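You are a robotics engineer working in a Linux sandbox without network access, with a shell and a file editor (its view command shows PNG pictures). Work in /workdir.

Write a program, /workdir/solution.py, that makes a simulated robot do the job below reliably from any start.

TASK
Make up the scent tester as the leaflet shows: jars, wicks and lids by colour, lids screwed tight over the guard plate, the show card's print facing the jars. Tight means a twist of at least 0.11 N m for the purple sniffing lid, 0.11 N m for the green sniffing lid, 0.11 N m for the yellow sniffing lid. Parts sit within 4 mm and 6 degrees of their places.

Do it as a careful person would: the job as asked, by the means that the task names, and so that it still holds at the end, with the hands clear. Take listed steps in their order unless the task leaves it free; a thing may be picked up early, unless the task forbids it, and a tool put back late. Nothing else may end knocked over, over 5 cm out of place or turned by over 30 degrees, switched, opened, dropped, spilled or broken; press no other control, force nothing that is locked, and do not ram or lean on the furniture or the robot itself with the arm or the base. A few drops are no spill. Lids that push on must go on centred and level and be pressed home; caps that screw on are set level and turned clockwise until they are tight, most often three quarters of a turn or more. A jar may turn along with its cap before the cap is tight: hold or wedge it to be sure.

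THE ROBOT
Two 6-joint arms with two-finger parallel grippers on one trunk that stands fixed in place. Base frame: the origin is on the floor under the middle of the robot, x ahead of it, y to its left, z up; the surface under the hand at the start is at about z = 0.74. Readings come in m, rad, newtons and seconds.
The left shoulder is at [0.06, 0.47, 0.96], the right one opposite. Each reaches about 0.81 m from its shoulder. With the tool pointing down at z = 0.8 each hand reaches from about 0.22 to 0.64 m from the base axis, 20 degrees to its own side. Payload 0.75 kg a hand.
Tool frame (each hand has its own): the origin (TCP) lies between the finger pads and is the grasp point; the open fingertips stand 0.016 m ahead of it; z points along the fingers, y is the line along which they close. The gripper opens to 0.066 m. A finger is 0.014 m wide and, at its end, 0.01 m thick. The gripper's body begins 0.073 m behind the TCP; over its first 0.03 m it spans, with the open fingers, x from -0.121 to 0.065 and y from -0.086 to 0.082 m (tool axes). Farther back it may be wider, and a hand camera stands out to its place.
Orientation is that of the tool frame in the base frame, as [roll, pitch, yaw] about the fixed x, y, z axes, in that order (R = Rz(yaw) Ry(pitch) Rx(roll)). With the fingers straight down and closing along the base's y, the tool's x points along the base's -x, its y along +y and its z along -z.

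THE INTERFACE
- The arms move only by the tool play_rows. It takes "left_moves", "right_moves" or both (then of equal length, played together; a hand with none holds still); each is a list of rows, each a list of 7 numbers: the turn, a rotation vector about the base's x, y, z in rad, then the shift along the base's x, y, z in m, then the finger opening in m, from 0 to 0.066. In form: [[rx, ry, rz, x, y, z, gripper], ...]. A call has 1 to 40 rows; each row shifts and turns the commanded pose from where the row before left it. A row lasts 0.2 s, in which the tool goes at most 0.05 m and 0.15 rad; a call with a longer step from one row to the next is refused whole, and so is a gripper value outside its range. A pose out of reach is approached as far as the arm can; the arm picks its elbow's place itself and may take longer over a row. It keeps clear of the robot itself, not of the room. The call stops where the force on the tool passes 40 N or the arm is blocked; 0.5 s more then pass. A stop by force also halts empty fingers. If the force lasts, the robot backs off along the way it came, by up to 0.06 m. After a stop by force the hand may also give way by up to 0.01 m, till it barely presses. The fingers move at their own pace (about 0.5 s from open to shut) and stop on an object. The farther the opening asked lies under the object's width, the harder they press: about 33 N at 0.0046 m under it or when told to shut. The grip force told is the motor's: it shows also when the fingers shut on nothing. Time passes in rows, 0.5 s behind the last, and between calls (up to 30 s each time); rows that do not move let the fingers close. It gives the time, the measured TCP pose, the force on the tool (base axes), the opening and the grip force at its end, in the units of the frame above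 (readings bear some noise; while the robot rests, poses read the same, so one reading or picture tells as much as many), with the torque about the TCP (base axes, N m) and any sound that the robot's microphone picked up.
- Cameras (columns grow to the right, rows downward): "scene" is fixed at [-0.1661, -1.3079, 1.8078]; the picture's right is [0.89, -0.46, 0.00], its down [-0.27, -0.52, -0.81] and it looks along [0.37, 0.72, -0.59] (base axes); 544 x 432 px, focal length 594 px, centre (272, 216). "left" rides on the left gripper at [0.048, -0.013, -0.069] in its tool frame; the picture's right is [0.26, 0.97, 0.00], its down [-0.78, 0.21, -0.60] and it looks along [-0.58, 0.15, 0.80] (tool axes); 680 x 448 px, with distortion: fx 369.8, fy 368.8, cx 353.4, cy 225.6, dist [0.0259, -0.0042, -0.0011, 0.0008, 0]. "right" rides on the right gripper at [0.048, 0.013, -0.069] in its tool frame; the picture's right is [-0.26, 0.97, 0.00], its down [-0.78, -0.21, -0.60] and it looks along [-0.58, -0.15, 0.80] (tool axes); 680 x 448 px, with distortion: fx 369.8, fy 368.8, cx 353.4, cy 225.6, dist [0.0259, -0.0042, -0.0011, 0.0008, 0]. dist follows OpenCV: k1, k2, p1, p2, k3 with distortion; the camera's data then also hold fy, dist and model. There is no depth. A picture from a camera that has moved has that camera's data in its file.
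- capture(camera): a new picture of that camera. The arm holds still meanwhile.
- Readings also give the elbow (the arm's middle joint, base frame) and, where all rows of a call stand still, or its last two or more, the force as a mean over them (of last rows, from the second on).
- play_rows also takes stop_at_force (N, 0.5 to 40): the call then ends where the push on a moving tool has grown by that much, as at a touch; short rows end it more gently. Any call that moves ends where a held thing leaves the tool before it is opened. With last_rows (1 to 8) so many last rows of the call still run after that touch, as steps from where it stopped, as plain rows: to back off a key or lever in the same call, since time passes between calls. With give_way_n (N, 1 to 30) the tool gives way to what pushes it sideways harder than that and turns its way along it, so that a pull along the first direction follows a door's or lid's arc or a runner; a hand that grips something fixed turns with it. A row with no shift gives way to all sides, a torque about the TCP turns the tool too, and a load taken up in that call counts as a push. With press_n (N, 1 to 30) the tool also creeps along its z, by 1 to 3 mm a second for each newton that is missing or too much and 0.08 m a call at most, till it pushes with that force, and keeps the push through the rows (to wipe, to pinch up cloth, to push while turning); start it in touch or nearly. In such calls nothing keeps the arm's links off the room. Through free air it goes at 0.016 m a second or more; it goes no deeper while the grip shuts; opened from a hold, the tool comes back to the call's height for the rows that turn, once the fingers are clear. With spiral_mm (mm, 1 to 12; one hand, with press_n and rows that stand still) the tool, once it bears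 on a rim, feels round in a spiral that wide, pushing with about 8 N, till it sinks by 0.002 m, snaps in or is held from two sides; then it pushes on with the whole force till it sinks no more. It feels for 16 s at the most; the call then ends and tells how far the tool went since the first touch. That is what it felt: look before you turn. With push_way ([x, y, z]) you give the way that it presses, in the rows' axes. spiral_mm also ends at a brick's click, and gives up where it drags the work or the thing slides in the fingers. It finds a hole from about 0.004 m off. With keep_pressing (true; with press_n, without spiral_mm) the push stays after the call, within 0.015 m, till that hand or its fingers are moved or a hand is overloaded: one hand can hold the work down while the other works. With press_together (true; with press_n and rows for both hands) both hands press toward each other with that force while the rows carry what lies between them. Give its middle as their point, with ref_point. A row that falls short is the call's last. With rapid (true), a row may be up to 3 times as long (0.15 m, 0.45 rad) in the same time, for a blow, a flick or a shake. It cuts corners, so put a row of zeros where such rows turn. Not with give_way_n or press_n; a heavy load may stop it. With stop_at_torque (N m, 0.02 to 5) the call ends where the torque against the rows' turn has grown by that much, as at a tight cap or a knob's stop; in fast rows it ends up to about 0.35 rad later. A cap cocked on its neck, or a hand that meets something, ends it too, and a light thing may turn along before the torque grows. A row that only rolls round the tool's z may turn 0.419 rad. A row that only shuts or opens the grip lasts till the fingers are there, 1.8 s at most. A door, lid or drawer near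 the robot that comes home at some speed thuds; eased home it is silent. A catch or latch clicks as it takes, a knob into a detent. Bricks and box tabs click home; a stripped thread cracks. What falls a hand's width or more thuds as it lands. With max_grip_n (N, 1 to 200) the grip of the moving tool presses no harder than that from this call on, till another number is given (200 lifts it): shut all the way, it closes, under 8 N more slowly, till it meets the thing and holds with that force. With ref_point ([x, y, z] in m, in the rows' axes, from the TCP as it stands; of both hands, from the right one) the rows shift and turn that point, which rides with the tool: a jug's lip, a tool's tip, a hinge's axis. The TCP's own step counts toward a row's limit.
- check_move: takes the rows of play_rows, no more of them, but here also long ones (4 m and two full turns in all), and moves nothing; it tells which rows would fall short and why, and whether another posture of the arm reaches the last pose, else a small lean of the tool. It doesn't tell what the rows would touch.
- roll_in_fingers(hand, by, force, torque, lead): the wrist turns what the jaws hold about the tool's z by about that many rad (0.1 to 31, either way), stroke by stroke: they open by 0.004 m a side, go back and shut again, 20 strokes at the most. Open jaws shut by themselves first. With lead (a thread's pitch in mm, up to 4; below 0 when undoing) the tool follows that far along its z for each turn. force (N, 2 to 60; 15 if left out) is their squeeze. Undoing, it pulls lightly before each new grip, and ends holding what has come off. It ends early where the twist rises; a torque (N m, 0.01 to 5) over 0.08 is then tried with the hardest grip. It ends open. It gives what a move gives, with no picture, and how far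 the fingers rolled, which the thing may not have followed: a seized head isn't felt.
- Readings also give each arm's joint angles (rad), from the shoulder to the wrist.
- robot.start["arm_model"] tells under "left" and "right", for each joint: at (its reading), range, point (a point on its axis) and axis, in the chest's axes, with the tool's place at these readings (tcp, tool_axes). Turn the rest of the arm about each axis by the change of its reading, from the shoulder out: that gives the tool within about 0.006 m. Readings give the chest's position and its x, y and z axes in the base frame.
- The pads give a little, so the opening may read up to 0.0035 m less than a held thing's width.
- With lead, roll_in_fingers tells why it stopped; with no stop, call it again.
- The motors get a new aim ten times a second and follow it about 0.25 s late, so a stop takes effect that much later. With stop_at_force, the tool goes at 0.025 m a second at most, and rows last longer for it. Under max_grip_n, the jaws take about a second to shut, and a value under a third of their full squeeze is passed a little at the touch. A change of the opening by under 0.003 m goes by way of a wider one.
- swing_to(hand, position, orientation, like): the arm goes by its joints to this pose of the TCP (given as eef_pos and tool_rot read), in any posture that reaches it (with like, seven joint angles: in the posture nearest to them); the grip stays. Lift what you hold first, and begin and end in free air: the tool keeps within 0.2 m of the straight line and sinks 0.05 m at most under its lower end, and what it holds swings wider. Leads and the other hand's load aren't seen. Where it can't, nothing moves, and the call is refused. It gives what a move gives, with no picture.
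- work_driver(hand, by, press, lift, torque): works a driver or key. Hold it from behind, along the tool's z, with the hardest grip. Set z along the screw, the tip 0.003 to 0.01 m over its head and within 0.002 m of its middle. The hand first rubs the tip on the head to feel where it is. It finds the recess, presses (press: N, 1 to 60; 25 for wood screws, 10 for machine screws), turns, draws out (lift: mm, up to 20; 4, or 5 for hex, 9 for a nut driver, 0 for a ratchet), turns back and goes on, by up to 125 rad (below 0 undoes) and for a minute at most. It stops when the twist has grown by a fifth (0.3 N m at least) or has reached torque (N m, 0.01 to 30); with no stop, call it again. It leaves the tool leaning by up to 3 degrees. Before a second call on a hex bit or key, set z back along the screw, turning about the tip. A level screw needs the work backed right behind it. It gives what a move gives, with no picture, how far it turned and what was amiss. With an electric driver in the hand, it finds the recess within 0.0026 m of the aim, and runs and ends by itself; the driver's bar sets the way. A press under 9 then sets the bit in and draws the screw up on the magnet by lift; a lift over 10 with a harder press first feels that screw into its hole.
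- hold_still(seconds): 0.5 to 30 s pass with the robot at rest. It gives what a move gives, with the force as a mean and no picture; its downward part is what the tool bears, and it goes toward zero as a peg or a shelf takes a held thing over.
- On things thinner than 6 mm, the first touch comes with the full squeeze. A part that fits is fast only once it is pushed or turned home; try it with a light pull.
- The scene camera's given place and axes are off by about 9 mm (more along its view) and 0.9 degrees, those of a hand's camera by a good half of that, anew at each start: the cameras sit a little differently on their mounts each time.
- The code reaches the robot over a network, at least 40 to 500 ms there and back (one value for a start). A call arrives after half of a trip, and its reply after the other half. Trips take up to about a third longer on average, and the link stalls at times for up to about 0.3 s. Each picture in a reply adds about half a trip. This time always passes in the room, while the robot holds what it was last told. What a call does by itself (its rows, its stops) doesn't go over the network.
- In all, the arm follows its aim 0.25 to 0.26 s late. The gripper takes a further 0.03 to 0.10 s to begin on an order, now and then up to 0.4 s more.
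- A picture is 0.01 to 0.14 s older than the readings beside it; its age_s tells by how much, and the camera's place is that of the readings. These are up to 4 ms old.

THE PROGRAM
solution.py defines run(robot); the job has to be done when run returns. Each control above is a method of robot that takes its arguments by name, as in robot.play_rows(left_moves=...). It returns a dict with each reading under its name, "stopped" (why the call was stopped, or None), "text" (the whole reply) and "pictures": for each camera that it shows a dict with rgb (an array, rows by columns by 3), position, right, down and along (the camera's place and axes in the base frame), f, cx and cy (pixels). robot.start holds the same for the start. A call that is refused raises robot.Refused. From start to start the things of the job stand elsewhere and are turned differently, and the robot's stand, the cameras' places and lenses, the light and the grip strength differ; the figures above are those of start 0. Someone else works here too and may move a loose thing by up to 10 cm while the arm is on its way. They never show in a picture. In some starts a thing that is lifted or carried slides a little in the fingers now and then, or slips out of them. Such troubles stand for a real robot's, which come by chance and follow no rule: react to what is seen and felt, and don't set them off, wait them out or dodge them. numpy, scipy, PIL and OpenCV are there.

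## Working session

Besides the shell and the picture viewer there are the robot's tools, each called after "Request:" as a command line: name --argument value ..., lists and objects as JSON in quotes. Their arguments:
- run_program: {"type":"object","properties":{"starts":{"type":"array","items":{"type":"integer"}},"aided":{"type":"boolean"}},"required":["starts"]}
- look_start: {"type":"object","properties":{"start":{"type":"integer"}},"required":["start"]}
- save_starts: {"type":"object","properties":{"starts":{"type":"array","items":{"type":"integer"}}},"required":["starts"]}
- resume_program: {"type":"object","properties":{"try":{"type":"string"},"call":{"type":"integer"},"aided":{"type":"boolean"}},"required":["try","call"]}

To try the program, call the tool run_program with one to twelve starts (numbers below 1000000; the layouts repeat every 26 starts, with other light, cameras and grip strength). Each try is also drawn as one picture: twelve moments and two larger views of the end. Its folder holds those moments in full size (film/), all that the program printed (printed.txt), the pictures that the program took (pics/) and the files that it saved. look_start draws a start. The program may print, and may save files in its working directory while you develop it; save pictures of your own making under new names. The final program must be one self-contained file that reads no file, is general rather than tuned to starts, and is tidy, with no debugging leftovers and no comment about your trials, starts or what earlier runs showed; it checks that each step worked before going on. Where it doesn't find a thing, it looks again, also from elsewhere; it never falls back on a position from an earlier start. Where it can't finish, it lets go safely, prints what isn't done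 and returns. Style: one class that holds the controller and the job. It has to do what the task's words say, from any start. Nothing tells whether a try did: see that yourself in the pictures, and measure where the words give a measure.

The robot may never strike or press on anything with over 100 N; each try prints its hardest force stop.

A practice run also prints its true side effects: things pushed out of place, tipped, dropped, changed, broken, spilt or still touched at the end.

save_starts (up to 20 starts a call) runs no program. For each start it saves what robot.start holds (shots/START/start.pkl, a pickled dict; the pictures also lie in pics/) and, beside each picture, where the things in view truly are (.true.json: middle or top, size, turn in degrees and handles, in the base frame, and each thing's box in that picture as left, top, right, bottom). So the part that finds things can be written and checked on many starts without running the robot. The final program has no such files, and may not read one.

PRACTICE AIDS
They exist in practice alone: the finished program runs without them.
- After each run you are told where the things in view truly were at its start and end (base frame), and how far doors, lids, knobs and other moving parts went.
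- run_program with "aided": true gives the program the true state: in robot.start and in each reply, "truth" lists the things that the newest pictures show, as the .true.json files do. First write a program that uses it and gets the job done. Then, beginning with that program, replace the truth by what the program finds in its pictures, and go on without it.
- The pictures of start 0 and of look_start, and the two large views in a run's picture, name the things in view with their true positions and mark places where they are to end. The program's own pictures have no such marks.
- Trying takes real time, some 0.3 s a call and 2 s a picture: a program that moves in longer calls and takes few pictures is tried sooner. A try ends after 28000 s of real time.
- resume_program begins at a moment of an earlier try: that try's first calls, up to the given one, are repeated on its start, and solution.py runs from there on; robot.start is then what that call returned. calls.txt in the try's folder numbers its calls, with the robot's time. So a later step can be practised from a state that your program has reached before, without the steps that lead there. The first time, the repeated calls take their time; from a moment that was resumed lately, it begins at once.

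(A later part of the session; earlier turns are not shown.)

```bash
cd /workdir/dev; ls; wc -l src/*; cat build.py; cat hooks.py; cat sumry.sh; cat lg.sh
```

```text
air.py
ba0.py
build.py
cal0.py
cal1.py
cal2.py
card.py
carve.py
carve2.py
chk.py
col0.py
col1.py
drop.py
dry.py
e1.py
e10.py
e2.py
e3.py
e4.py
e5.py
e6.py
e7.py
e8.py
e9.py
ed.py
fg0.py
fg1.py
fit0.py
fr0.py
fr1.py
fr2.py
fr3.py
hooks.py
kin.py
lay.py
lg.sh
mont.py
mp.py
old
rv.py
src
src_019
src_025
sumry.sh
sv.py
t11.py
t12.py
t12b.py
t12c.py
t43.py
t8.py
t_air.py
t_base.py
t_c.py
t_c3.py
t_card.py
t_card2.py
t_dim.py
t_ho.py
t_id.py
t_kin.py
t_m.py
t_mv.py
t_n.py
t_pl2.py
t_pl3.py
t_plan.py
t_plate.py
t_self.py
t_top.py
t_vis.py
t_vis1.py
t_vis2.py
t_vis3.py
t_vis4.py
t_x.py
vis0.py
x1.py
xlib.py
   198 src/a_geom.py
   277 src/b_shapes.py
   105 src/c_pictures.py
   190 src/d_arms.py
   328 src/e_seeing.py
    96 src/f_calib.py
   224 src/g_plan.py
   398 src/h_handle.py
  1816 total
import glob,sys
def source(): return ''.join(open(f).read() for f in sorted(glob.glob('/workdir/dev/src/[a-z]_*.py')))
if __name__=='__main__':
    open('/workdir/solution.py','w').write(source()+''.join('\n'+open(f).read() for f in sys.argv[1:]))
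import pickle, time, os, traceback
np.set_printoptions(linewidth=220, formatter={'float': lambda v: '%6.2f' % v})
LOG = open('log.txt', 'w', buffering=1)
def log(*a): print(*a, file=LOG)
class Counting:
    def __init__(s, robot): s.r = robot; s.start = robot.start; s.Refused = robot.Refused; s.n = 0; s.pics = 0; s.clock = 0; s.truth = {}; s.tr(robot.start)
    def tr(s, d):
        t = d.get('truth', []); t = t['things'] if isinstance(t, dict) else t
        for x in t: s.truth[x['name']] = x
    def __getattr__(s, k):
        def f(**kw):
            s.n += 1; d = getattr(s.r, k)(**kw); s.clock = d.get('clock', s.clock); s.tr(d)
            if k == 'capture': s.pics += 1
            if d.get('stopped'): log('   STOP', s.n, d['stopped'])
            if 'sound' in d.get('text', '').lower() or 'heard' in d.get('text', '').lower(): log('   SOUND', s.n, [l for l in d['text'].split('\n') if 'sound' in l.lower() or 'heard' in l.lower()])
            return d
        return f
def st(v): return 'r[%5.1f %5.1f %5.1f] t[%6.1f %6.1f %6.1f]' % (*(v[:3] / DEG), *(v[3:] / MM))
def wrap(name, after):
    f = getattr(ScentTester, name, None)
    if f is None: return
    def g(self, *a, **k):
        pre = {n: t.pose for n, t in self.things.items()}
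        try: r = f(self, *a, **k)
        except RuntimeError as e:
            if not getattr(e, 'seen', 0): log('!!', self.robot.n, 'p%d' % self.robot.pics, name, e, getattr(self, 'first', '')); e.seen = 1
            raise
        m = after(self, r, pre, *a, **k)
        if m: log('%4d p%-3d %6.1f %s %s' % (self.robot.n, self.robot.pics, self.robot.clock, name, m))
        return r
    setattr(ScentTester, name, g)
def _fit(s, r, pre, t, views, *a, **k):
    s.last = r; s.nfit = getattr(s, 'nfit', 0) + 1
    if s.nfit == 1: s.first = ''
    if s.nfit <= 2: s.first += '[%s %.2f/%d]' % (t.name, r.share, r.expected)
def _look(s, r, pre, hand):
    s.view = r; s.nfit = 0
    os.makedirs('v', exist_ok=True)
    pickle.dump(dict(hand=hand, camera=r.camera, joints=r.joints, focal=r.focal, centre=r.centre, distortion=r.distortion, arms={h: {k: (v.name if k == 'held' and v else v) for k, v in vars(a).items()} for h, a in s.arms.items()}, poses=pre, seats={n: t.seat for n, t in s.things.items()}, n=s.robot.n), open('v/%03d.pkl' % s.robot.pics, 'wb'))
def lastfit(s): return 'share %.2f met %d n%d' % (s.last.share, s.last.met, s.nfit)
def fm(s, h): return 'F%s M%s' % (np.array(s.reply[h + '_force']), np.array(s.reply[h + '_moment']))
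PLAYS = []
def _play(s, r, pre, h, aims, **k):
    a = s.arms[h]
    if len(aims): PLAYS.append((s.robot.n, h, aims[-1], a.joints, a.held.kind if a.held else None, a.bias))
def _follow(s, r, pre, h, W, pace=0.04, free=True):
    PLAYS[-1] += (W[-1], free, len(W))
def _wt(s, r, pre, h):
    lid = [t for t in s.parts if t.kind == 'lid' and not t.tight][0]; p = apply(inv(s.base.pose @ lid.home), apply(s.tool(h), [(0, 0, PINCH)]))[0] / MM
    return '%.2f turned %.1f g %.0f p %s' % (r, lid.turned, s.reply[h + '_finger_force'], p.round(1))
def tilt(T): return np.arcsin(-T[2, 0]) / DEG
wrap('fit', _fit); wrap('look', _look); wrap('play', _play); wrap('follow', _follow); wrap('wrist_torque', _wt)
wrap('see_base', lambda s, r, pre, h, w: '%s %s %s' % (h, bool(r), lastfit(s) if hasattr(s, 'last') else ''))
wrap('solve_calibration', lambda s, r, pre, x: str(r) if len(r) in (8, 16) or r.max() > 8 else '')
wrap('locate', lambda s, r, pre, t, *a: '%s %s %s' % (t.name, r, '' if t.pose is None else '%s %.0f up %.1f' % (t.pose[:3, 3] / MM, heading(t.pose) / DEG, t.pose[2, 2])))
wrap('sight', lambda s, r, pre, t, *a: '%s %s %s%s' % (t.name, lastfit(s), st(difference(t.pose, pre[t.name])), '' if t.seat is None else ' seat ' + st(as_step(inv(t.home) @ t.seat @ turn('z', -heading(t.seat))))))
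wrap('measure_held', lambda s, r, pre, h, v: '%s %s %s' % (s.arms[h].held.name, lastfit(s), st(as_step(inv(s.tool(h) @ shift(z=PINCH)) @ s.arms[h].held.pose @ inv(pre[s.arms[h].held.name]) @ s.tool(h) @ shift(z=PINCH)))))
wrap('settle', lambda s, r, pre, h, g, p, *a, **k: st(s.error(h, g, p)))
wrap('slide', lambda s, r, pre, h, g, **k: '%s Fz %.0f' % (st(s.error(h, g)), s.reply[h + '_force'][2]))
wrap('travel', lambda s, r, pre, h, g: '%s %s q%s' % (h, st(s.error(h, g)), s.arms[h].joints))
wrap('fingers', lambda s, r, pre, h, w, *a: '%.1f -> %.1f %.1fN' % (w / MM, s.arms[h].opening / MM, s.reply[h + '_finger_force']))
wrap('lower', lambda s, r, pre, h, home: '%s %s %.1f' % (s.arms[h].held.name, r, s.height_over(h, home) / MM))
wrap('plan', lambda s, r, pre, t: '======== %s %s cost %.1f %s ' % (t.name, r.hand, r.cost, 'direct' if r.stop is None else 'table' if r.taker is None else 'air') + ('held' if r.grasp is None else 'tilt %.0f w %.0f sq %s' % (tilt(t.grasps.held[r.grasp]), t.grasps.width[r.grasp] / MM, t.grasps.square[r.grasp])))
def _where(s, h, home):
    a = s.arms[h]; e = -s.error(h, home, a.grip[:3, 3])[3:] / MM; e[2] -= a.held.guide / MM; return '(%.1f %.1f %.1f)' % tuple(e)
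_sink0, _jig0 = ScentTester.sink, ScentTester.jiggle
def _jig(s, h, home): s.trail.append(_where(s, h, home)); _jig0(s, h, home)
def _sink(s, h, home, height, limit):
    s.trail = []; r = _sink0(s, h, home, height, limit); t = s.arms[h].held
    log('%4d p%-3d %6.1f sink %s to %.0f %s n=%d %s' % (s.robot.n, s.robot.pics, s.robot.clock, t.name, (height - t.guide) / MM, r, len(s.trail), ' '.join(s.trail + [_where(s, h, home)]))); return r
ScentTester.sink, ScentTester.jiggle = _sink, _jig
wrap('anchor', lambda s, r, pre, h: '%s %s %s' % (h, r, ((s.arms[h].aim + lags(s.arms[h].joints)[0] - s.arms[h].joints) * 1e3)))
wrap('plan_stroke', lambda s, r, pre, t: '======== %s %s n %d tilt %.0f' % (t.name, r[0], len(r[1]), tilt(r[1][0])))
def _adv(s, r, pre, part):
    pickle.dump(PLAYS, open('plays.pkl', 'wb')); pickle.dump(dump(s), open('ck_%04d.pkl' % s.robot.n, 'wb'))
    return 'CK %s done %s cpu %.0f' % (part.name, s.is_done(part), time.process_time())
wrap('advance', _adv); wrap('locate_fallen', lambda s, r, pre, t, *v: '%s %s %s' % (t.name, t.seat is not None and st(as_step(t.seat)), lastfit(s))); wrap('recover', lambda s, r, pre: 'ok'); wrap('calibrate', lambda s, r, pre: _adv(s, r, pre, s.parts[0]))
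def dump(s): return dict(table_top=s.table_top, n=s.robot.n, pics=s.robot.pics, arms={h: {k: (v.name if k == 'held' and v else v) for k, v in vars(a).items()} for h, a in s.arms.items()}, poses={n: t.pose for n, t in s.things.items()}, seats={n: t.seat for n, t in s.things.items()}, extra={n: {k: v for k, v in vars(t).items() if k in ('turned', 'tight')} for n, t in s.things.items()})
def save(s, tag):
    pickle.dump(dump(s), open('ck_%s.pkl' % tag.replace(' ', '_'), 'wb')); log('CHECKPOINT', tag, s.robot.n)
def load(robot, f):
    c = pickle.load(open('/workdir/runs/' + f, 'rb'))
    start = robot.start; robot.start = pickle.load(open('/workdir/shots/0/start.pkl', 'rb')); s = ScentTester(robot); robot.start = start
    for n, t in s.things.items():
        t.pose, t.seat = c['poses'].get(n), c['seats'].get(n); vars(t).update({k: v for k, v in c.get('extra', {}).get(n, {}).items() if k in ('turned', 'tight')})
    for h, a in c['arms'].items(): vars(s.arms[h]).update(a)
    for a in s.arms.values():
        a.held = s.things[a.held] if a.held else None
        if hasattr(a, 'sag'): a.aim = a.aim + a.sag
    s.unsurveyed = False; s.calibrated = True; s.table_top = c.get('table_top', s.table_top)
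    robot.n = c['n']; s.play('left', [], rest=1); return s
def finish(s):
    s.run()
def guarded(robot, f):
    try: f()
    except Exception: log(traceback.format_exc()); print(traceback.format_exc()[-400:])
    pickle.dump(PLAYS, open('plays.pkl', 'wb')); print(robot.n, 'calls', robot.pics, 'pics', 'cpu %.0f' % time.process_time())
def run(robot):
    robot = Counting(robot); guarded(robot, ScentTester(robot).run)
#!/bin/bash
# usage: sumry.sh RUNNO [max lines]
for d in /workdir/runs/$1_start*; do echo "== $(basename $d) $(tail -1 $d/calls.txt | cut -d' ' -f1-3)"; grep -E '^!!|STOP|SOUND|Error|sink.*(False|n=[1-9])' $d/log.txt | sed -E 's/ +/ /g; s/ p[0-9]+ [0-9.]+ sink//' | cut -c1-150 | head -${2:-14}; done
#!/bin/bash
# usage: lg.sh RUN FROM TO [exclude-regex]
sed -E 's/ +/ /g; s/^ //; s/\[ /[/g; s/-0\.0\b/0/g; s/ 0\.0\b/ 0/g; s/\[0\.0\b/[0/g' /workdir/runs/$1/log.txt | awk -v a=$2 -v b=$3 '($1+0>=a && $1+0<=b)||(($1=="!!"||$1=="STOP"||$1=="SOUND") && $2>=a && $2<=b)' | grep -vE "${4:-XXXX}" | cut -d' ' -f1,2,4- | cut -c1-150
```

```bash
cd /workdir/dev; cp -r src src_035; python3 build.py hooks.py; python3 -c "import ast;ast.parse(open('/workdir/solution.py').read())"; cat src/a_geom.py src/b_shapes.py
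```

```text
"""Makes up the scent tester: jars, wicks, guard plate, lids and show card.

Both arms first calibrate themselves on the tester base. Every part is then found, picked,
measured in the fingers, set in its place and checked by the two hand cameras.
Lengths are in metres, angles in radians, poses are 4 x 4 matrices in the base frame.
"""
from contextlib import suppress
from functools import lru_cache, partial
from itertools import product
from types import SimpleNamespace as Record

import cv2
import numpy as np
from scipy.ndimage import gaussian_filter1d
from scipy.spatial import ConvexHull, cKDTree
from scipy.spatial.transform import Rotation

MM = 0.001
DEG = np.pi / 180
TABLE = 0.74
HANDS = ("left", "right")
OTHER = {"left": "right", "right": "left"}
OPEN = 0.066
BACK_OFF = 0.05     # the straight way of the tool to a thing and from it
HOVER = 0.008       # how far over its place a thing is lined up
DETOUR = 2.0        # the cost of a change of grasp on a thing's way
BLIND = 5.0         # the cost of a grasp that hides the base from the hand's camera
FULL_GRIP = 200     # N; no limit
LID_GRIP = 15       # N; the fingers slip on a tight lid well before its thread is harmed
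TIGHT = 0.3         # N m at the wrist: the 0.11 that is asked, the wrist's own friction and a margin
UP = np.array([0.0, 0.0, 1.0])
inv = np.linalg.inv
norm = np.linalg.norm


# ---------------------------------------------------------------- poses

def shift(x=0.0, y=0.0, z=0.0):
    """Translation; like turn, it takes arrays and then gives a stack of poses."""
    xyz = np.stack(np.broadcast_arrays(x, y, z), -1)
    pose = np.tile(np.eye(4), xyz.shape[:-1] + (1, 1))
    pose[..., :3, 3] = xyz
    return pose


def turn(axis, angle):
    i, j = {"x": (1, 2), "y": (2, 0), "z": (0, 1)}[axis]
    pose = np.tile(np.eye(4), np.shape(angle) + (1, 1))
    pose[..., i, i] = pose[..., j, j] = np.cos(angle)
    pose[..., j, i] = np.sin(angle)
    pose[..., i, j] = -np.sin(angle)
    return pose


def motion(step):
    """Pose from a rotation vector and a translation."""
    pose = shift(*np.moveaxis(step[..., 3:], -1, 0))
    pose[..., :3, :3] = Rotation.from_rotvec(step[..., :3].reshape(-1, 3)).as_matrix().reshape(*step.shape[:-1], 3, 3)
    return pose


def as_step(pose):
    vector = Rotation.from_matrix(pose[..., :3, :3].reshape(-1, 3, 3)).as_rotvec().reshape(*pose.shape[:-2], 3)
    return np.concatenate([vector, pose[..., :3, 3]], -1)


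def difference(goal, pose):
    """Turn and shift, in base axes, that lead from pose to goal."""
    step = as_step(goal @ inv(pose))
    step[..., 3:] = goal[..., :3, 3] - pose[..., :3, 3]
    return step


def stepped(pose, step):
    """The pose that a turn and shift, in base axes, lead to."""
    result = motion(step) @ pose
    result[..., :3, 3] = pose[..., :3, 3] + step[..., 3:]
    return result


def apply(pose, points):
    return np.asarray(points) @ np.swapaxes(pose[..., :3, :3], -1, -2) + pose[..., None, :3, 3]


def heading(pose):
    return np.arctan2(-pose[0, 1], pose[1, 1])


def footing(pose, height=None):
    """The upright frame at a pose's origin, or at another height."""
    return shift(*pose[:2, 3], pose[2, 3] if height is None else height) @ turn("z", heading(pose))


def about(point, pose):
    """A motion that is carried out about a point, in base axes."""
    return shift(*point) @ pose @ shift(*-np.asarray(point))


def grid(*axes):
    return [a.ravel() for a in np.meshgrid(*axes, indexing="ij")]


def pointing_down(azimuth, tilt):
    """Tool orientation with the camera looking along azimuth and the fingers tilted that way."""
    return turn("z", azimuth) @ turn("y", np.pi - np.asarray(tilt))


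def backed_off(tool, distance=BACK_OFF, rise=1.0):
    """The tool drawn back from its work, along its fingers and upward."""
    way = rise * UP - tool[..., :3, 2]
    return shift(*np.moveaxis(distance * way / norm(way, axis=-1, keepdims=True), -1, 0)) @ tool


# ---------------------------------------------------------------- the arms

SIDE = {"left": 1.0, "right": -1.0}
UPPER_ARM, ELBOW_BEND = np.hypot(0.3, 0.06), np.arctan2(0.06, 0.3)
FOREARM, HAND_LENGTH = 0.3, 0.1997
JOINT_LOW = np.array([-2.1, -1.66, ELBOW_BEND + 0.32, -2.1, 0.19, -2.96])
JOINT_HIGH = np.array([2.1, 1.215, 2.76, 2.1, 2.16, 2.96])
JOINT_EASE = np.array([1.2, 1.5, 3, 5, 5.5, 5.5]) * 1e-3  # smaller moves need less lead
JOINT_STILL = np.array([1.2, 4, 3, 2, 1.5, 4]) * 1e-3     # moves too small to be worth making
JOINT_STRIDE = np.array([8, 4, 8, 12, 15, 20]) * 1e-3     # the size of an easy correction
JIGGLE = np.array([8, 0, 0, 0, 13, 20]) * 1e-3            # swings that circle the tool by about 2 mm
LEEWAY = np.array([10, 10, 5, 0.3, 0.3, 1]) * 1e-3        # errors of the tool that weigh alike
BIAS_LIMIT = np.array([0.02] * 3 + [0.008] * 3)           # how far a command may be trimmed
CALIBRATION_SPREAD = np.array([0.01] * 3 + [0.005] * 3 + [0.04] * 6 + [0.02] * 3 + [0.007] * 3)
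SIGHTING_NOISE = np.array([0.002] * 3 + [0.0003] * 3)


def shoulder(hand):
    return shift(0.06, 0.47 * SIDE[hand], 0.96)


def parking(hand):
    return shift(0.25, 0.42 * SIDE[hand], 1.02) @ pointing_down(0, 0)


def forward(hand, joints):
    """Tool pose relative to the shoulder."""
    q, s = np.moveaxis(joints, -1, 0), -SIDE[hand]
    return (turn("z", s * q[0]) @ turn("y", q[1] + ELBOW_BEND) @ shift(z=UPPER_ARM)
            @ turn("y", q[2] - ELBOW_BEND) @ shift(z=FOREARM) @ turn("z", s * q[3])
            @ turn("y", q[4]) @ turn("z", s * q[5]) @ shift(z=HAND_LENGTH))


def inverse(hand, pose, bend=0.0):
    """Joints for a tool pose relative to the shoulder; out of reach, the elbow comes out with no more than this bend."""
    s = -SIDE[hand]
    x, y, z = np.moveaxis(pose[..., :3, 3] - HAND_LENGTH * pose[..., :3, 2], -1, 0)
    cosine = (x * x + y * y + z * z - UPPER_ARM ** 2 - FOREARM ** 2) / (2 * UPPER_ARM * FOREARM)
    elbow, waist = np.arccos(np.clip(cosine, -1, np.cos(bend))), np.arctan2(y, x)
    lean = np.arctan2(np.hypot(x, y), z) - np.arctan2(FOREARM * np.sin(elbow), UPPER_ARM + FOREARM * np.cos(elbow))
    wrist = turn("y", -lean - elbow) @ turn("z", -waist) @ pose
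    return np.stack([s * waist, lean - ELBOW_BEND, elbow + ELBOW_BEND,
                     s * np.arctan2(wrist[..., 1, 2], wrist[..., 0, 2]), np.arccos(np.clip(wrist[..., 2, 2], -1, 1)),
                     s * np.arctan2(wrist[..., 2, 1], -wrist[..., 2, 0])], -1)


def limited(hand, joints, margin):
    """Joints that keep a margin from their limits. A tool too far out is drawn toward the shoulder, turned as it was."""
    low, high = JOINT_LOW + margin, JOINT_HIGH - margin
    drawn_in = inverse(hand, forward(hand, joints), low[2] - ELBOW_BEND)
    return np.clip(np.where(joints[..., 2:3] < low[2], drawn_in, joints), low, high)


def lags(joints):
    """How far the joints rest from their aims: by a sag, and by friction's play either way of it."""
    _, lean, elbow, _, wrist, _ = joints
    load = UPPER_ARM * np.sin(lean + ELBOW_BEND) + FOREARM * np.sin(lean + elbow) + 0.06 * np.sin(lean + elbow + wrist)
    return np.array([[0.5, 61.5 * load - 5, 6.5, -0.5, 1.5, 0.5], [3, 32.5 * load + 5, 5, 2.5, 4.5, 5]]) * 1e-3


def aimed(mount, orientation, target, distance):
    """Tool pose in which the camera sees a target at a distance, just clear of the fingertips."""
    sight = mount @ turn("x", 0.2) @ shift(z=distance)
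    return shift(*target) @ shift(*np.moveaxis(-(orientation @ sight)[..., :3, 3], -1, 0)) @ orientation


def joint_margin(joints):
    return np.minimum(joints - JOINT_LOW, JOINT_HIGH - joints).min(-1)


def azimuth_from(hand, point):
    return np.arctan2(*(point - shoulder(hand)[:3, 3])[1::-1])


def read_tool(reply, hand):
    pose = shift(*reply[hand + "_eef_pos"])
    pose[:3, :3] = Rotation.from_euler("xyz", reply[hand + "_tool_rot"]).as_matrix()
    return pose


def read_camera(picture):
    pose = shift(*picture["position"])
    axes = np.array([picture["right"], picture["down"], picture["along"]]).T
    pose[:3, :3] = Rotation.from_matrix(axes).as_matrix()
    return pose


# ---------------------------------------------------------------- shapes (sizes in mm, origin under the middle)

COLOURS = ("purple", "green", "yellow")
POCKET_X = dict(zip(COLOURS, (-66, 0, 66)))
POCKET_Y, POCKET_FLOOR, BASE_TOP = -10, 11.7, 28
SLOT_Y, SLOT_FLOOR = 58, 12
JAR_SHOULDER, JAR_TOP, JAR_BORE = 43, 60.8, 11.4
RIM = POCKET_FLOOR + JAR_TOP
THREAD_START, THREAD_END, THREAD_PITCH = 66.7, 61, 2.8
CARD_HALF_WIDTH, CARD_IN_HOLDER = 80, 6
ROUND = 24      # the symmetry that stands for a round thing


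def ring(half_x, half_y, z, corner=0.0, middle=(0, 0)):
    """Counter-clockwise corners of a rounded rectangle."""
    arc = np.linspace(0, np.pi / 2, 8 if corner > 5 else 3 if corner else 1)
    points = [(middle[0] + sx * (half_x - corner) + corner * np.cos(a + k * np.pi / 2),
               middle[1] + sy * (half_y - corner) + corner * np.sin(a + k * np.pi / 2), z)
              for k, (sx, sy) in enumerate([(1, 1), (-1, 1), (-1, -1), (1, -1)]) for a in arc]
    return np.array(points) * MM


def block(half_x, half_y, low, high, corner=0.0, bevel=0.0, place=np.eye(4)):
    """An upright rounded box or cylinder, with its corners and bounding planes."""
    inner = max(corner - bevel, 0.0)
    corners = apply(place, np.vstack([ring(half_x, half_y, z, corner) for z in (low + bevel, high - bevel)]
                                     + [ring(half_x - bevel, half_y - bevel, z, inner) for z in (low, high)]))
    corners = np.unique(corners.round(7), axis=0)
    hull = ConvexHull(corners)
    return Record(corners=corners, hull=hull, planes=np.unique(hull.equations.round(5), axis=0), corner=corner * MM,
                  frame=inv(place @ shift(z=(low + high) / 2 * MM)), half=np.array([half_x, half_y, (high - low) / 2]) * MM)


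def edge(start, end, inward, front, back, colour, piece=0):
    """Samples of an edge that shows to an eye before the plane front and behind the plane back.

    Its colour, or else the brighter side, lies inward."""
    length = norm(end - start)
    count = int(length / 0.003) + 1 if length > 0.0015 else 0
    return [(start + (end - start) * (k + 0.5) / count, (end - start) / length, inward, front, back, colour, piece)
            for k in range(count)]


def outline(pieces, colour):
    samples = []
    for index, piece in enumerate(pieces):
        hull = piece.hull
        for face, (corners, neighbours) in enumerate(zip(hull.simplices, hull.neighbors)):
            for k, other in enumerate(neighbours):
                front, back = hull.equations[[face, other], :3]
                if front @ back < 0.9999:
                    samples += edge(*hull.points[np.delete(corners, k)], -front - back, front, back, colour, index)
    return samples


def border(points, colour, inside=True, slopes=(-9, 9), piece=0):
    """Edges of a level ring; each shows while the eye lies outward of it by a slope within slopes."""
    samples = []
    for start, end in zip(points, np.roll(points, -1, 0)):
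        outward = np.cross(end - start, UP) / max(norm(end - start), 1e-9)
        samples += edge(start, end, -outward if inside else outward,
                        outward - slopes[0] * UP, outward - slopes[1] * UP, colour, piece)
    return samples


def probes(colour, weight, xs, ys, zs):
    """Points that should (weight above 0) or should not show a colour."""
    return colour, weight, np.stack(grid(xs, ys, zs), -1) * MM


def filling(pieces, colour):
    """Probes just under the surface of a plainly coloured thing."""
    points = []
    for piece in pieces:
        half, corner = piece.half / MM - 2, max(piece.corner / MM - 2, 0)
        points += [apply(inv(piece.frame), ring(*half[:2], z, corner)[::4 if corner > 5 else 1]) for z in (-half[2], 0, half[2])]
    return [(colour, 1.0, np.vstack(points))]


def shape(pieces, edges=(), fill=(), symmetry=1, cell=8, face=None):
    """symmetry: how many turns about z look alike; cell: the step of a coarse search; face: the side to look at."""
    names = ("point", "tangent", "inward", "front", "back", "colour", "piece")
    edges = Record(**{name: np.array(column) for name, column in zip(names, zip(*edges))})
    corners = np.vstack([piece.corners for piece in pieces])
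    return Record(pieces=pieces, edges=edges, fill=fill, symmetry=symmetry, cell=cell * MM, face=face, corners=corners,
                  alike=turn("z", np.arange(symmetry) * 2 * np.pi / symmetry))


def base_shape():
    rim = ring(99, 65, BASE_TOP)
    edges = border(rim, "pale", slopes=(-9, 0)) + border(ring(98.5, 64.5, BASE_TOP), "bright", slopes=(0.3, 9))
    edges += border(ring(82, 3.05, BASE_TOP, middle=(0, SLOT_Y)), "bright", False, (0.9, 9))
    edges += border(ring(81, 2, 26.4, middle=(0, SLOT_Y)), "bright", False, (-9, 0.3))
    fill = [probes("pale", 1.5, (-90, -33, 33, 90), (-35, 5, 45), [BASE_TOP]),
            probes("pale", -0.4, (-70, 0, 70), (-95, 95), [14]), probes("pale", -0.4, (-125, 125), (-40, 0, 40), [14])]
    for colour, x in POCKET_X.items():
        middle = (x, POCKET_Y)
        edges += border(ring(27, 9, BASE_TOP, middle=(x, -53)), colour)
        edges += border(ring(22.5, 22.5, BASE_TOP, middle=middle), "bright", False, (1.2, 9))
        edges += border(ring(20.6, 20.6, 25.8, middle=middle), "bright", False, (0.05, 0.6))
        edges += border(ring(20.6, 20.6, 25.8, middle=middle), "bright", False, (-9, -0.25))
        edges += border(ring(20.6, 20.6, POCKET_FLOOR, middle=middle), "bright", True, (-2, -0.25))
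        fill.append(probes(colour, 1.0, (x - 21, x - 7, x + 7, x + 21), (-57, -49), [BASE_TOP]))
    return shape([block(99, 65, 0, BASE_TOP)], edges, fill)


def jar_shape(colour):
    pieces = [block(20, 20, 0, JAR_SHOULDER, 1.6, 0.5), block(14.7, 14.7, JAR_SHOULDER, JAR_TOP, 14.7, 0.3)]
    bore = border(ring(JAR_BORE, JAR_BORE, JAR_TOP, JAR_BORE), "plain", False, piece=1)
    return shape(pieces, outline(pieces, colour) + bore, filling(pieces, colour), 4, 7)


def round_shape(colour, radius, height, bevel):
    pieces = [block(radius, radius, 0, height, radius, bevel)]
    return shape(pieces, outline(pieces, colour), filling(pieces, colour), ROUND, 4)


def plate_shape():
    edges = border(ring(95, 24.5, 14), "plain")
    for x in POCKET_X.values():
        edges += border(ring(16, 16, 14, 16, (x, 0)), "plain", False)
    fill = [probes("grey", 1.0, (-89, -42, -24, 24, 42, 89), (-18, 0, 18), [14]),
            probes("grey", -0.5, (-70, -62, -4, 4, 62, 70), (-4, 4), [14]),
            probes("grey", -0.3, (-80, -40, 0, 40, 80), (-32, 32), [14]), probes("grey", -0.2, (-103, 103), (-12, 12), [14])]
    return shape([block(95, 24.5, 0, 14)], edges, fill, 2, face=UP)


def card_shape():
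    """The print faces -y; the back is blank and the rim is white."""
    ahead = np.array([0, -1.0, 0])
    front = np.array([(-80, -1.5, 110), (-80, -1.5, 0), (80, -1.5, 0), (80, -1.5, 110), (-80, -1.5, 110)]) * MM
    back = front - 3 * MM * ahead
    edges = edge(*front[3:], -ahead, UP, ahead, "bright") + edge(*back[3:], ahead, UP, -UP, "bright")
    for corners, normal, colour in ((front, ahead, "teal"), (back[:4], -ahead, "blank")):
        for start, end in zip(corners, corners[1:]):
            edges += edge(start, end, np.cross(ahead, end - start), normal, -normal, colour)
    fill = [probes("teal", 1.0, (-75, -40, 0, 40, 75), [0], (25, 50, 105)),
            probes("teal", -0.3, (-87, 87), [0], (30, 65, 100)), probes("teal", -0.3, (-60, 0, 60), [0], (10, 117))]
    return shape([block(80, 1.5, 0, 110)], edges, fill, face=ahead)


def leaflet_shape():
    """A board that leans back, toward +y, from its foot."""
    lean = turn("x", -30 * DEG)
    along = (-205, -195, -180, -100, 0, 100, 180, 195, 205)
    colour, weight, face = probes("pale", 1.0, along, [0], (8, 16, 26))
    fill = [(colour, weight, apply(lean, face)), probes("table", 1.0, along, (-6, -14), [0]),
            probes("table", 0.3, (-218, 218), (-6, 3), [0])]
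    pieces = [block(210, 1.5, 0, 305, place=lean)]
    return shape(pieces, outline(pieces, "plain"), fill)


def neighbour_shape():
    """The room that the next work place takes up, toward +y: its goods and its own leaflet."""
    return shape([block(300, 200, 0, 65, place=shift(y=0.2)),
                  block(1.5, 200, 0, 305, place=shift(0.18, 0.25) @ turn("y", 30 * DEG))])


# Cuts through a finger: z, half width, inner and outer face beyond half the opening.
FINGER = [(17, 6, 0.3, 2.7), (-41, 22, 5, 24), (-47, 28, 5, 24.5), (-52, 30, 6, 25), (-72, 24, 7, 25)]
# Boxes of the gripper's body as x, y and z ranges: rail, camera, spare camera, its stalk, wrist.
BODY = [(-38, 30, -78, 78, -108, -72), (28, 65, -26, 26, -96, -68), (-121, -76, -33, 33, -138, -94),
        (-76, -25, -20, 20, -138, -112), (-34, 30, -36, 36, -225, -108)]


def finger_corners(opening):
    cuts = [[np.array([(sx * width, side * (opening / 2 / MM + y), z) for sx in (-1, 1) for y in faces]) * MM
             for z, width, *faces in FINGER] for side in (-1, 1)]
    return [np.vstack(pair) for finger in cuts for pair in zip(finger, finger[1:])]


def body_corners():
    return [np.stack(grid(box[0:2], box[2:4], box[4:6]), -1) * MM for box in BODY]


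@lru_cache(maxsize=None)
def hand_points(opening):
    """Points all over the hand, each with the room that it needs beyond its own place."""
    cuts = [[np.interp(-z, [-cut[0] for cut in FINGER], column) for column in zip(*FINGER)]
            for z in (17, 8, -3, -15, -28, -41, -52, -70)]
    points = [(sx * width, side * (opening / 2 / MM + y), z, max(0, -z / 20))
              for z, width, *faces in cuts for y in faces for sx in (-1, 0, 1) for side in (-1, 1)]
    for box in BODY:
        axes = [np.linspace(low, high, int((high - low) / 26) + 2) for low, high in zip(box[::2], box[1::2])]
        points += list(zip(*grid(*axes, [6])))
    return np.array(points) * MM


def clearance(points, pose, pieces):
    """Distance of points from a thing, below 0 inside it."""
    distance = np.inf
    for piece in pieces:
        local = abs(apply(piece.frame @ inv(pose), points)) - piece.half
        flat = local[..., :2] + piece.corner
        side = norm(np.maximum(flat, 0), axis=-1) + np.minimum(flat.max(-1), 0) - piece.corner
        outside = np.hypot(np.maximum(side, 0), np.maximum(local[..., 2], 0))
        distance = np.minimum(distance, outside + np.minimum(np.maximum(side, local[..., 2]), 0))
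    return distance


def pierces(eye, points, piece, limit, margin):
    """Which rays from the eye, followed up to limit times the way to their points, pass within a margin of a piece."""
    start = piece.planes[:, :3] @ eye + piece.planes[:, 3] - margin
    closing = (eye - points) @ piece.planes[:, :3].T
    cut = start / np.where(abs(closing) < 1e-9, 1e-9, closing)
    enter = np.where(closing > -1e-9, cut, 0).max(1)
    return np.maximum(enter, 0) < np.where(closing <= -1e-9, cut, limit).min(1, initial=limit)


# ---------------------------------------------------------------- the things and the ways to hold them

PINCH = 11 * MM     # how far ahead of the TCP the pads bear
TILTS = np.r_[np.arange(-30, 53, 7.5), 57] * DEG


def grasps(form, z, width, opening, xs=(0,), y=0, azimuths=(0,), cost=0.0, skews=(0,), easy_skew=5, easy_x=60, lying=False):
    """Tool poses, in a thing's frame, that pinch it at a place from above, as it stands or as it lies on its side.

    Grasps of one family are the same but for the thing's symmetry, or for a skew of the fingers
    that the thing gives in to when it is lifted."""
    copy, x, azimuth, tilt, skew = grid(range(form.symmetry), xs, azimuths, TILTS, skews)
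    lift = 3 * abs(np.sin(tilt)) + (opening / 2 - 4) * abs(np.sin(skew * DEG)) * (1 if z < 12 else 0.6 * lying)
    place = form.alike[copy] @ shift(x * MM, y * MM, z * MM) @ turn("y", -np.pi / 2 * lying) @ shift(z=lift * MM)
    hand = pointing_down(azimuth * DEG, tilt) @ shift(z=-PINCH)
    room = clearance(apply(place @ hand, np.vstack(body_corners()) * (1, 0, 1)), np.eye(4), form.pieces).min(1)
    return dict(pick=place @ turn("x", skew * DEG) @ hand, held=place @ hand,
                family=np.c_[x, 0 * x + y, 0 * x + z, azimuth, tilt], square=skew == 0,
                cost=np.where(room > 3 * MM, cost + (tilt / 0.55) ** 2 + (x / easy_x) ** 2 + (skew / easy_skew) ** 2, np.inf),
                width=np.full(len(x), width * MM), opening=np.full(len(x), opening * MM))


def make_things():
    """All things by name; the parts stand in the order of the leaflet."""
    things = {}

    def add(name, colour, form, holds=(), home=(0, 0, 0), meets=0, let_go=None, rests=(np.eye(4),)):
        """home: where a part ends on the base; meets, let_go: its height as it first touches there, and as it is let go.

        rests: the ways in which it may lie on the table."""
        sets = [grasps(form, **hold) for hold in holds]
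        table = Record(**{key: np.concatenate([one[key] for one in sets]) for key in sets[0]}) if sets else None
        if sets:
            table.family = np.unique(table.family, axis=0, return_inverse=True)[1].ravel()
            squares = np.flatnonzero(table.square)
            table.members = squares[np.argsort(table.family[squares], kind="stable")].reshape(-1, form.symmetry)
        let_go = let_go or home[2]
        things[name] = Record(name=name, kind=name.split()[-1], colour=colour, shape=form, grasps=table, rests=rests,
                              home=shift(*np.array(home) * MM), drop=(let_go - home[2]) * MM, guide=(meets - let_go) * MM,
                              pose=None, seat=None, origin=None, missed_at=None, tried=[], misses=0, turned=0.0, tight=False)

    def toppled(radius, height):
        return np.eye(4), shift(z=radius * MM) @ turn("y", np.pi / 2) @ shift(z=-height / 2 * MM)
    add("base", "pale", base_shape())
    add("leaflet", "pale", leaflet_shape())
    add("holder", "wood", shape([block(90, 30, 0, 6), block(86, 9, 6, 24)]))
    add("trunk", None, shape([block(160, 750, 0, 130)]))
    things["trunk"].pose = shift(z=TABLE)
    for hand in HANDS:
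        add(hand + " neighbour", None, neighbour_shape())
    for colour, x in POCKET_X.items():
        holds = [dict(z=29, width=40, opening=54), dict(z=52, width=29.4, opening=46, azimuths=range(0, 90, 15), cost=2.5),
                 dict(z=27, width=40, opening=62, azimuths=(0, 180), cost=3.0, skews=range(-30, 31, 10), easy_skew=15, lying=True)]
        add(colour + " jar", colour, jar_shape(colour), holds, (x, POCKET_Y, POCKET_FLOOR), BASE_TOP, rests=toppled(20, JAR_TOP))
    for colour, x in POCKET_X.items():
        holds = [dict(z=37, width=19, opening=36), dict(z=24, width=19, opening=27, xs=[-3], azimuths=(0, 180), cost=3.0, lying=True)]
        add(colour + " wick", colour, round_shape(colour, 9.5, 42.4, 1), holds, (x, POCKET_Y, 27.2), RIM, RIM - 27, toppled(9.5, 42.4))
    holds = [dict(z=9.5, width=49, opening=64, xs=range(-45, 46, 15)),
             dict(z=9, width=8.5, opening=19, xs=(-66, 0, 66), y=20.2, azimuths=(0, 180), cost=1.0, skews=range(-30, 1, 5), easy_skew=25)]
    add("plate", "grey", plate_shape(), holds, (0, POCKET_Y, 45), RIM - 9.6)
    for colour, x in POCKET_X.items():
        holds = [dict(z=9.5, width=39, opening=54)]
        add(colour + " lid", colour, round_shape(colour, 19.3, 15.8, 0.3), holds, (x, POCKET_Y, THREAD_END), RIM + 1, THREAD_START)
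    holds = [dict(z=91, width=3, opening=24, xs=range(-66, 67, 11), azimuths=(0, 180), skews=range(-12, 13, 3), easy_x=28)]
    add("card", "teal", card_shape(), holds, (0, SLOT_Y, SLOT_FLOOR), BASE_TOP, rests=[shift(z=CARD_IN_HOLDER * MM)])
    return things
```

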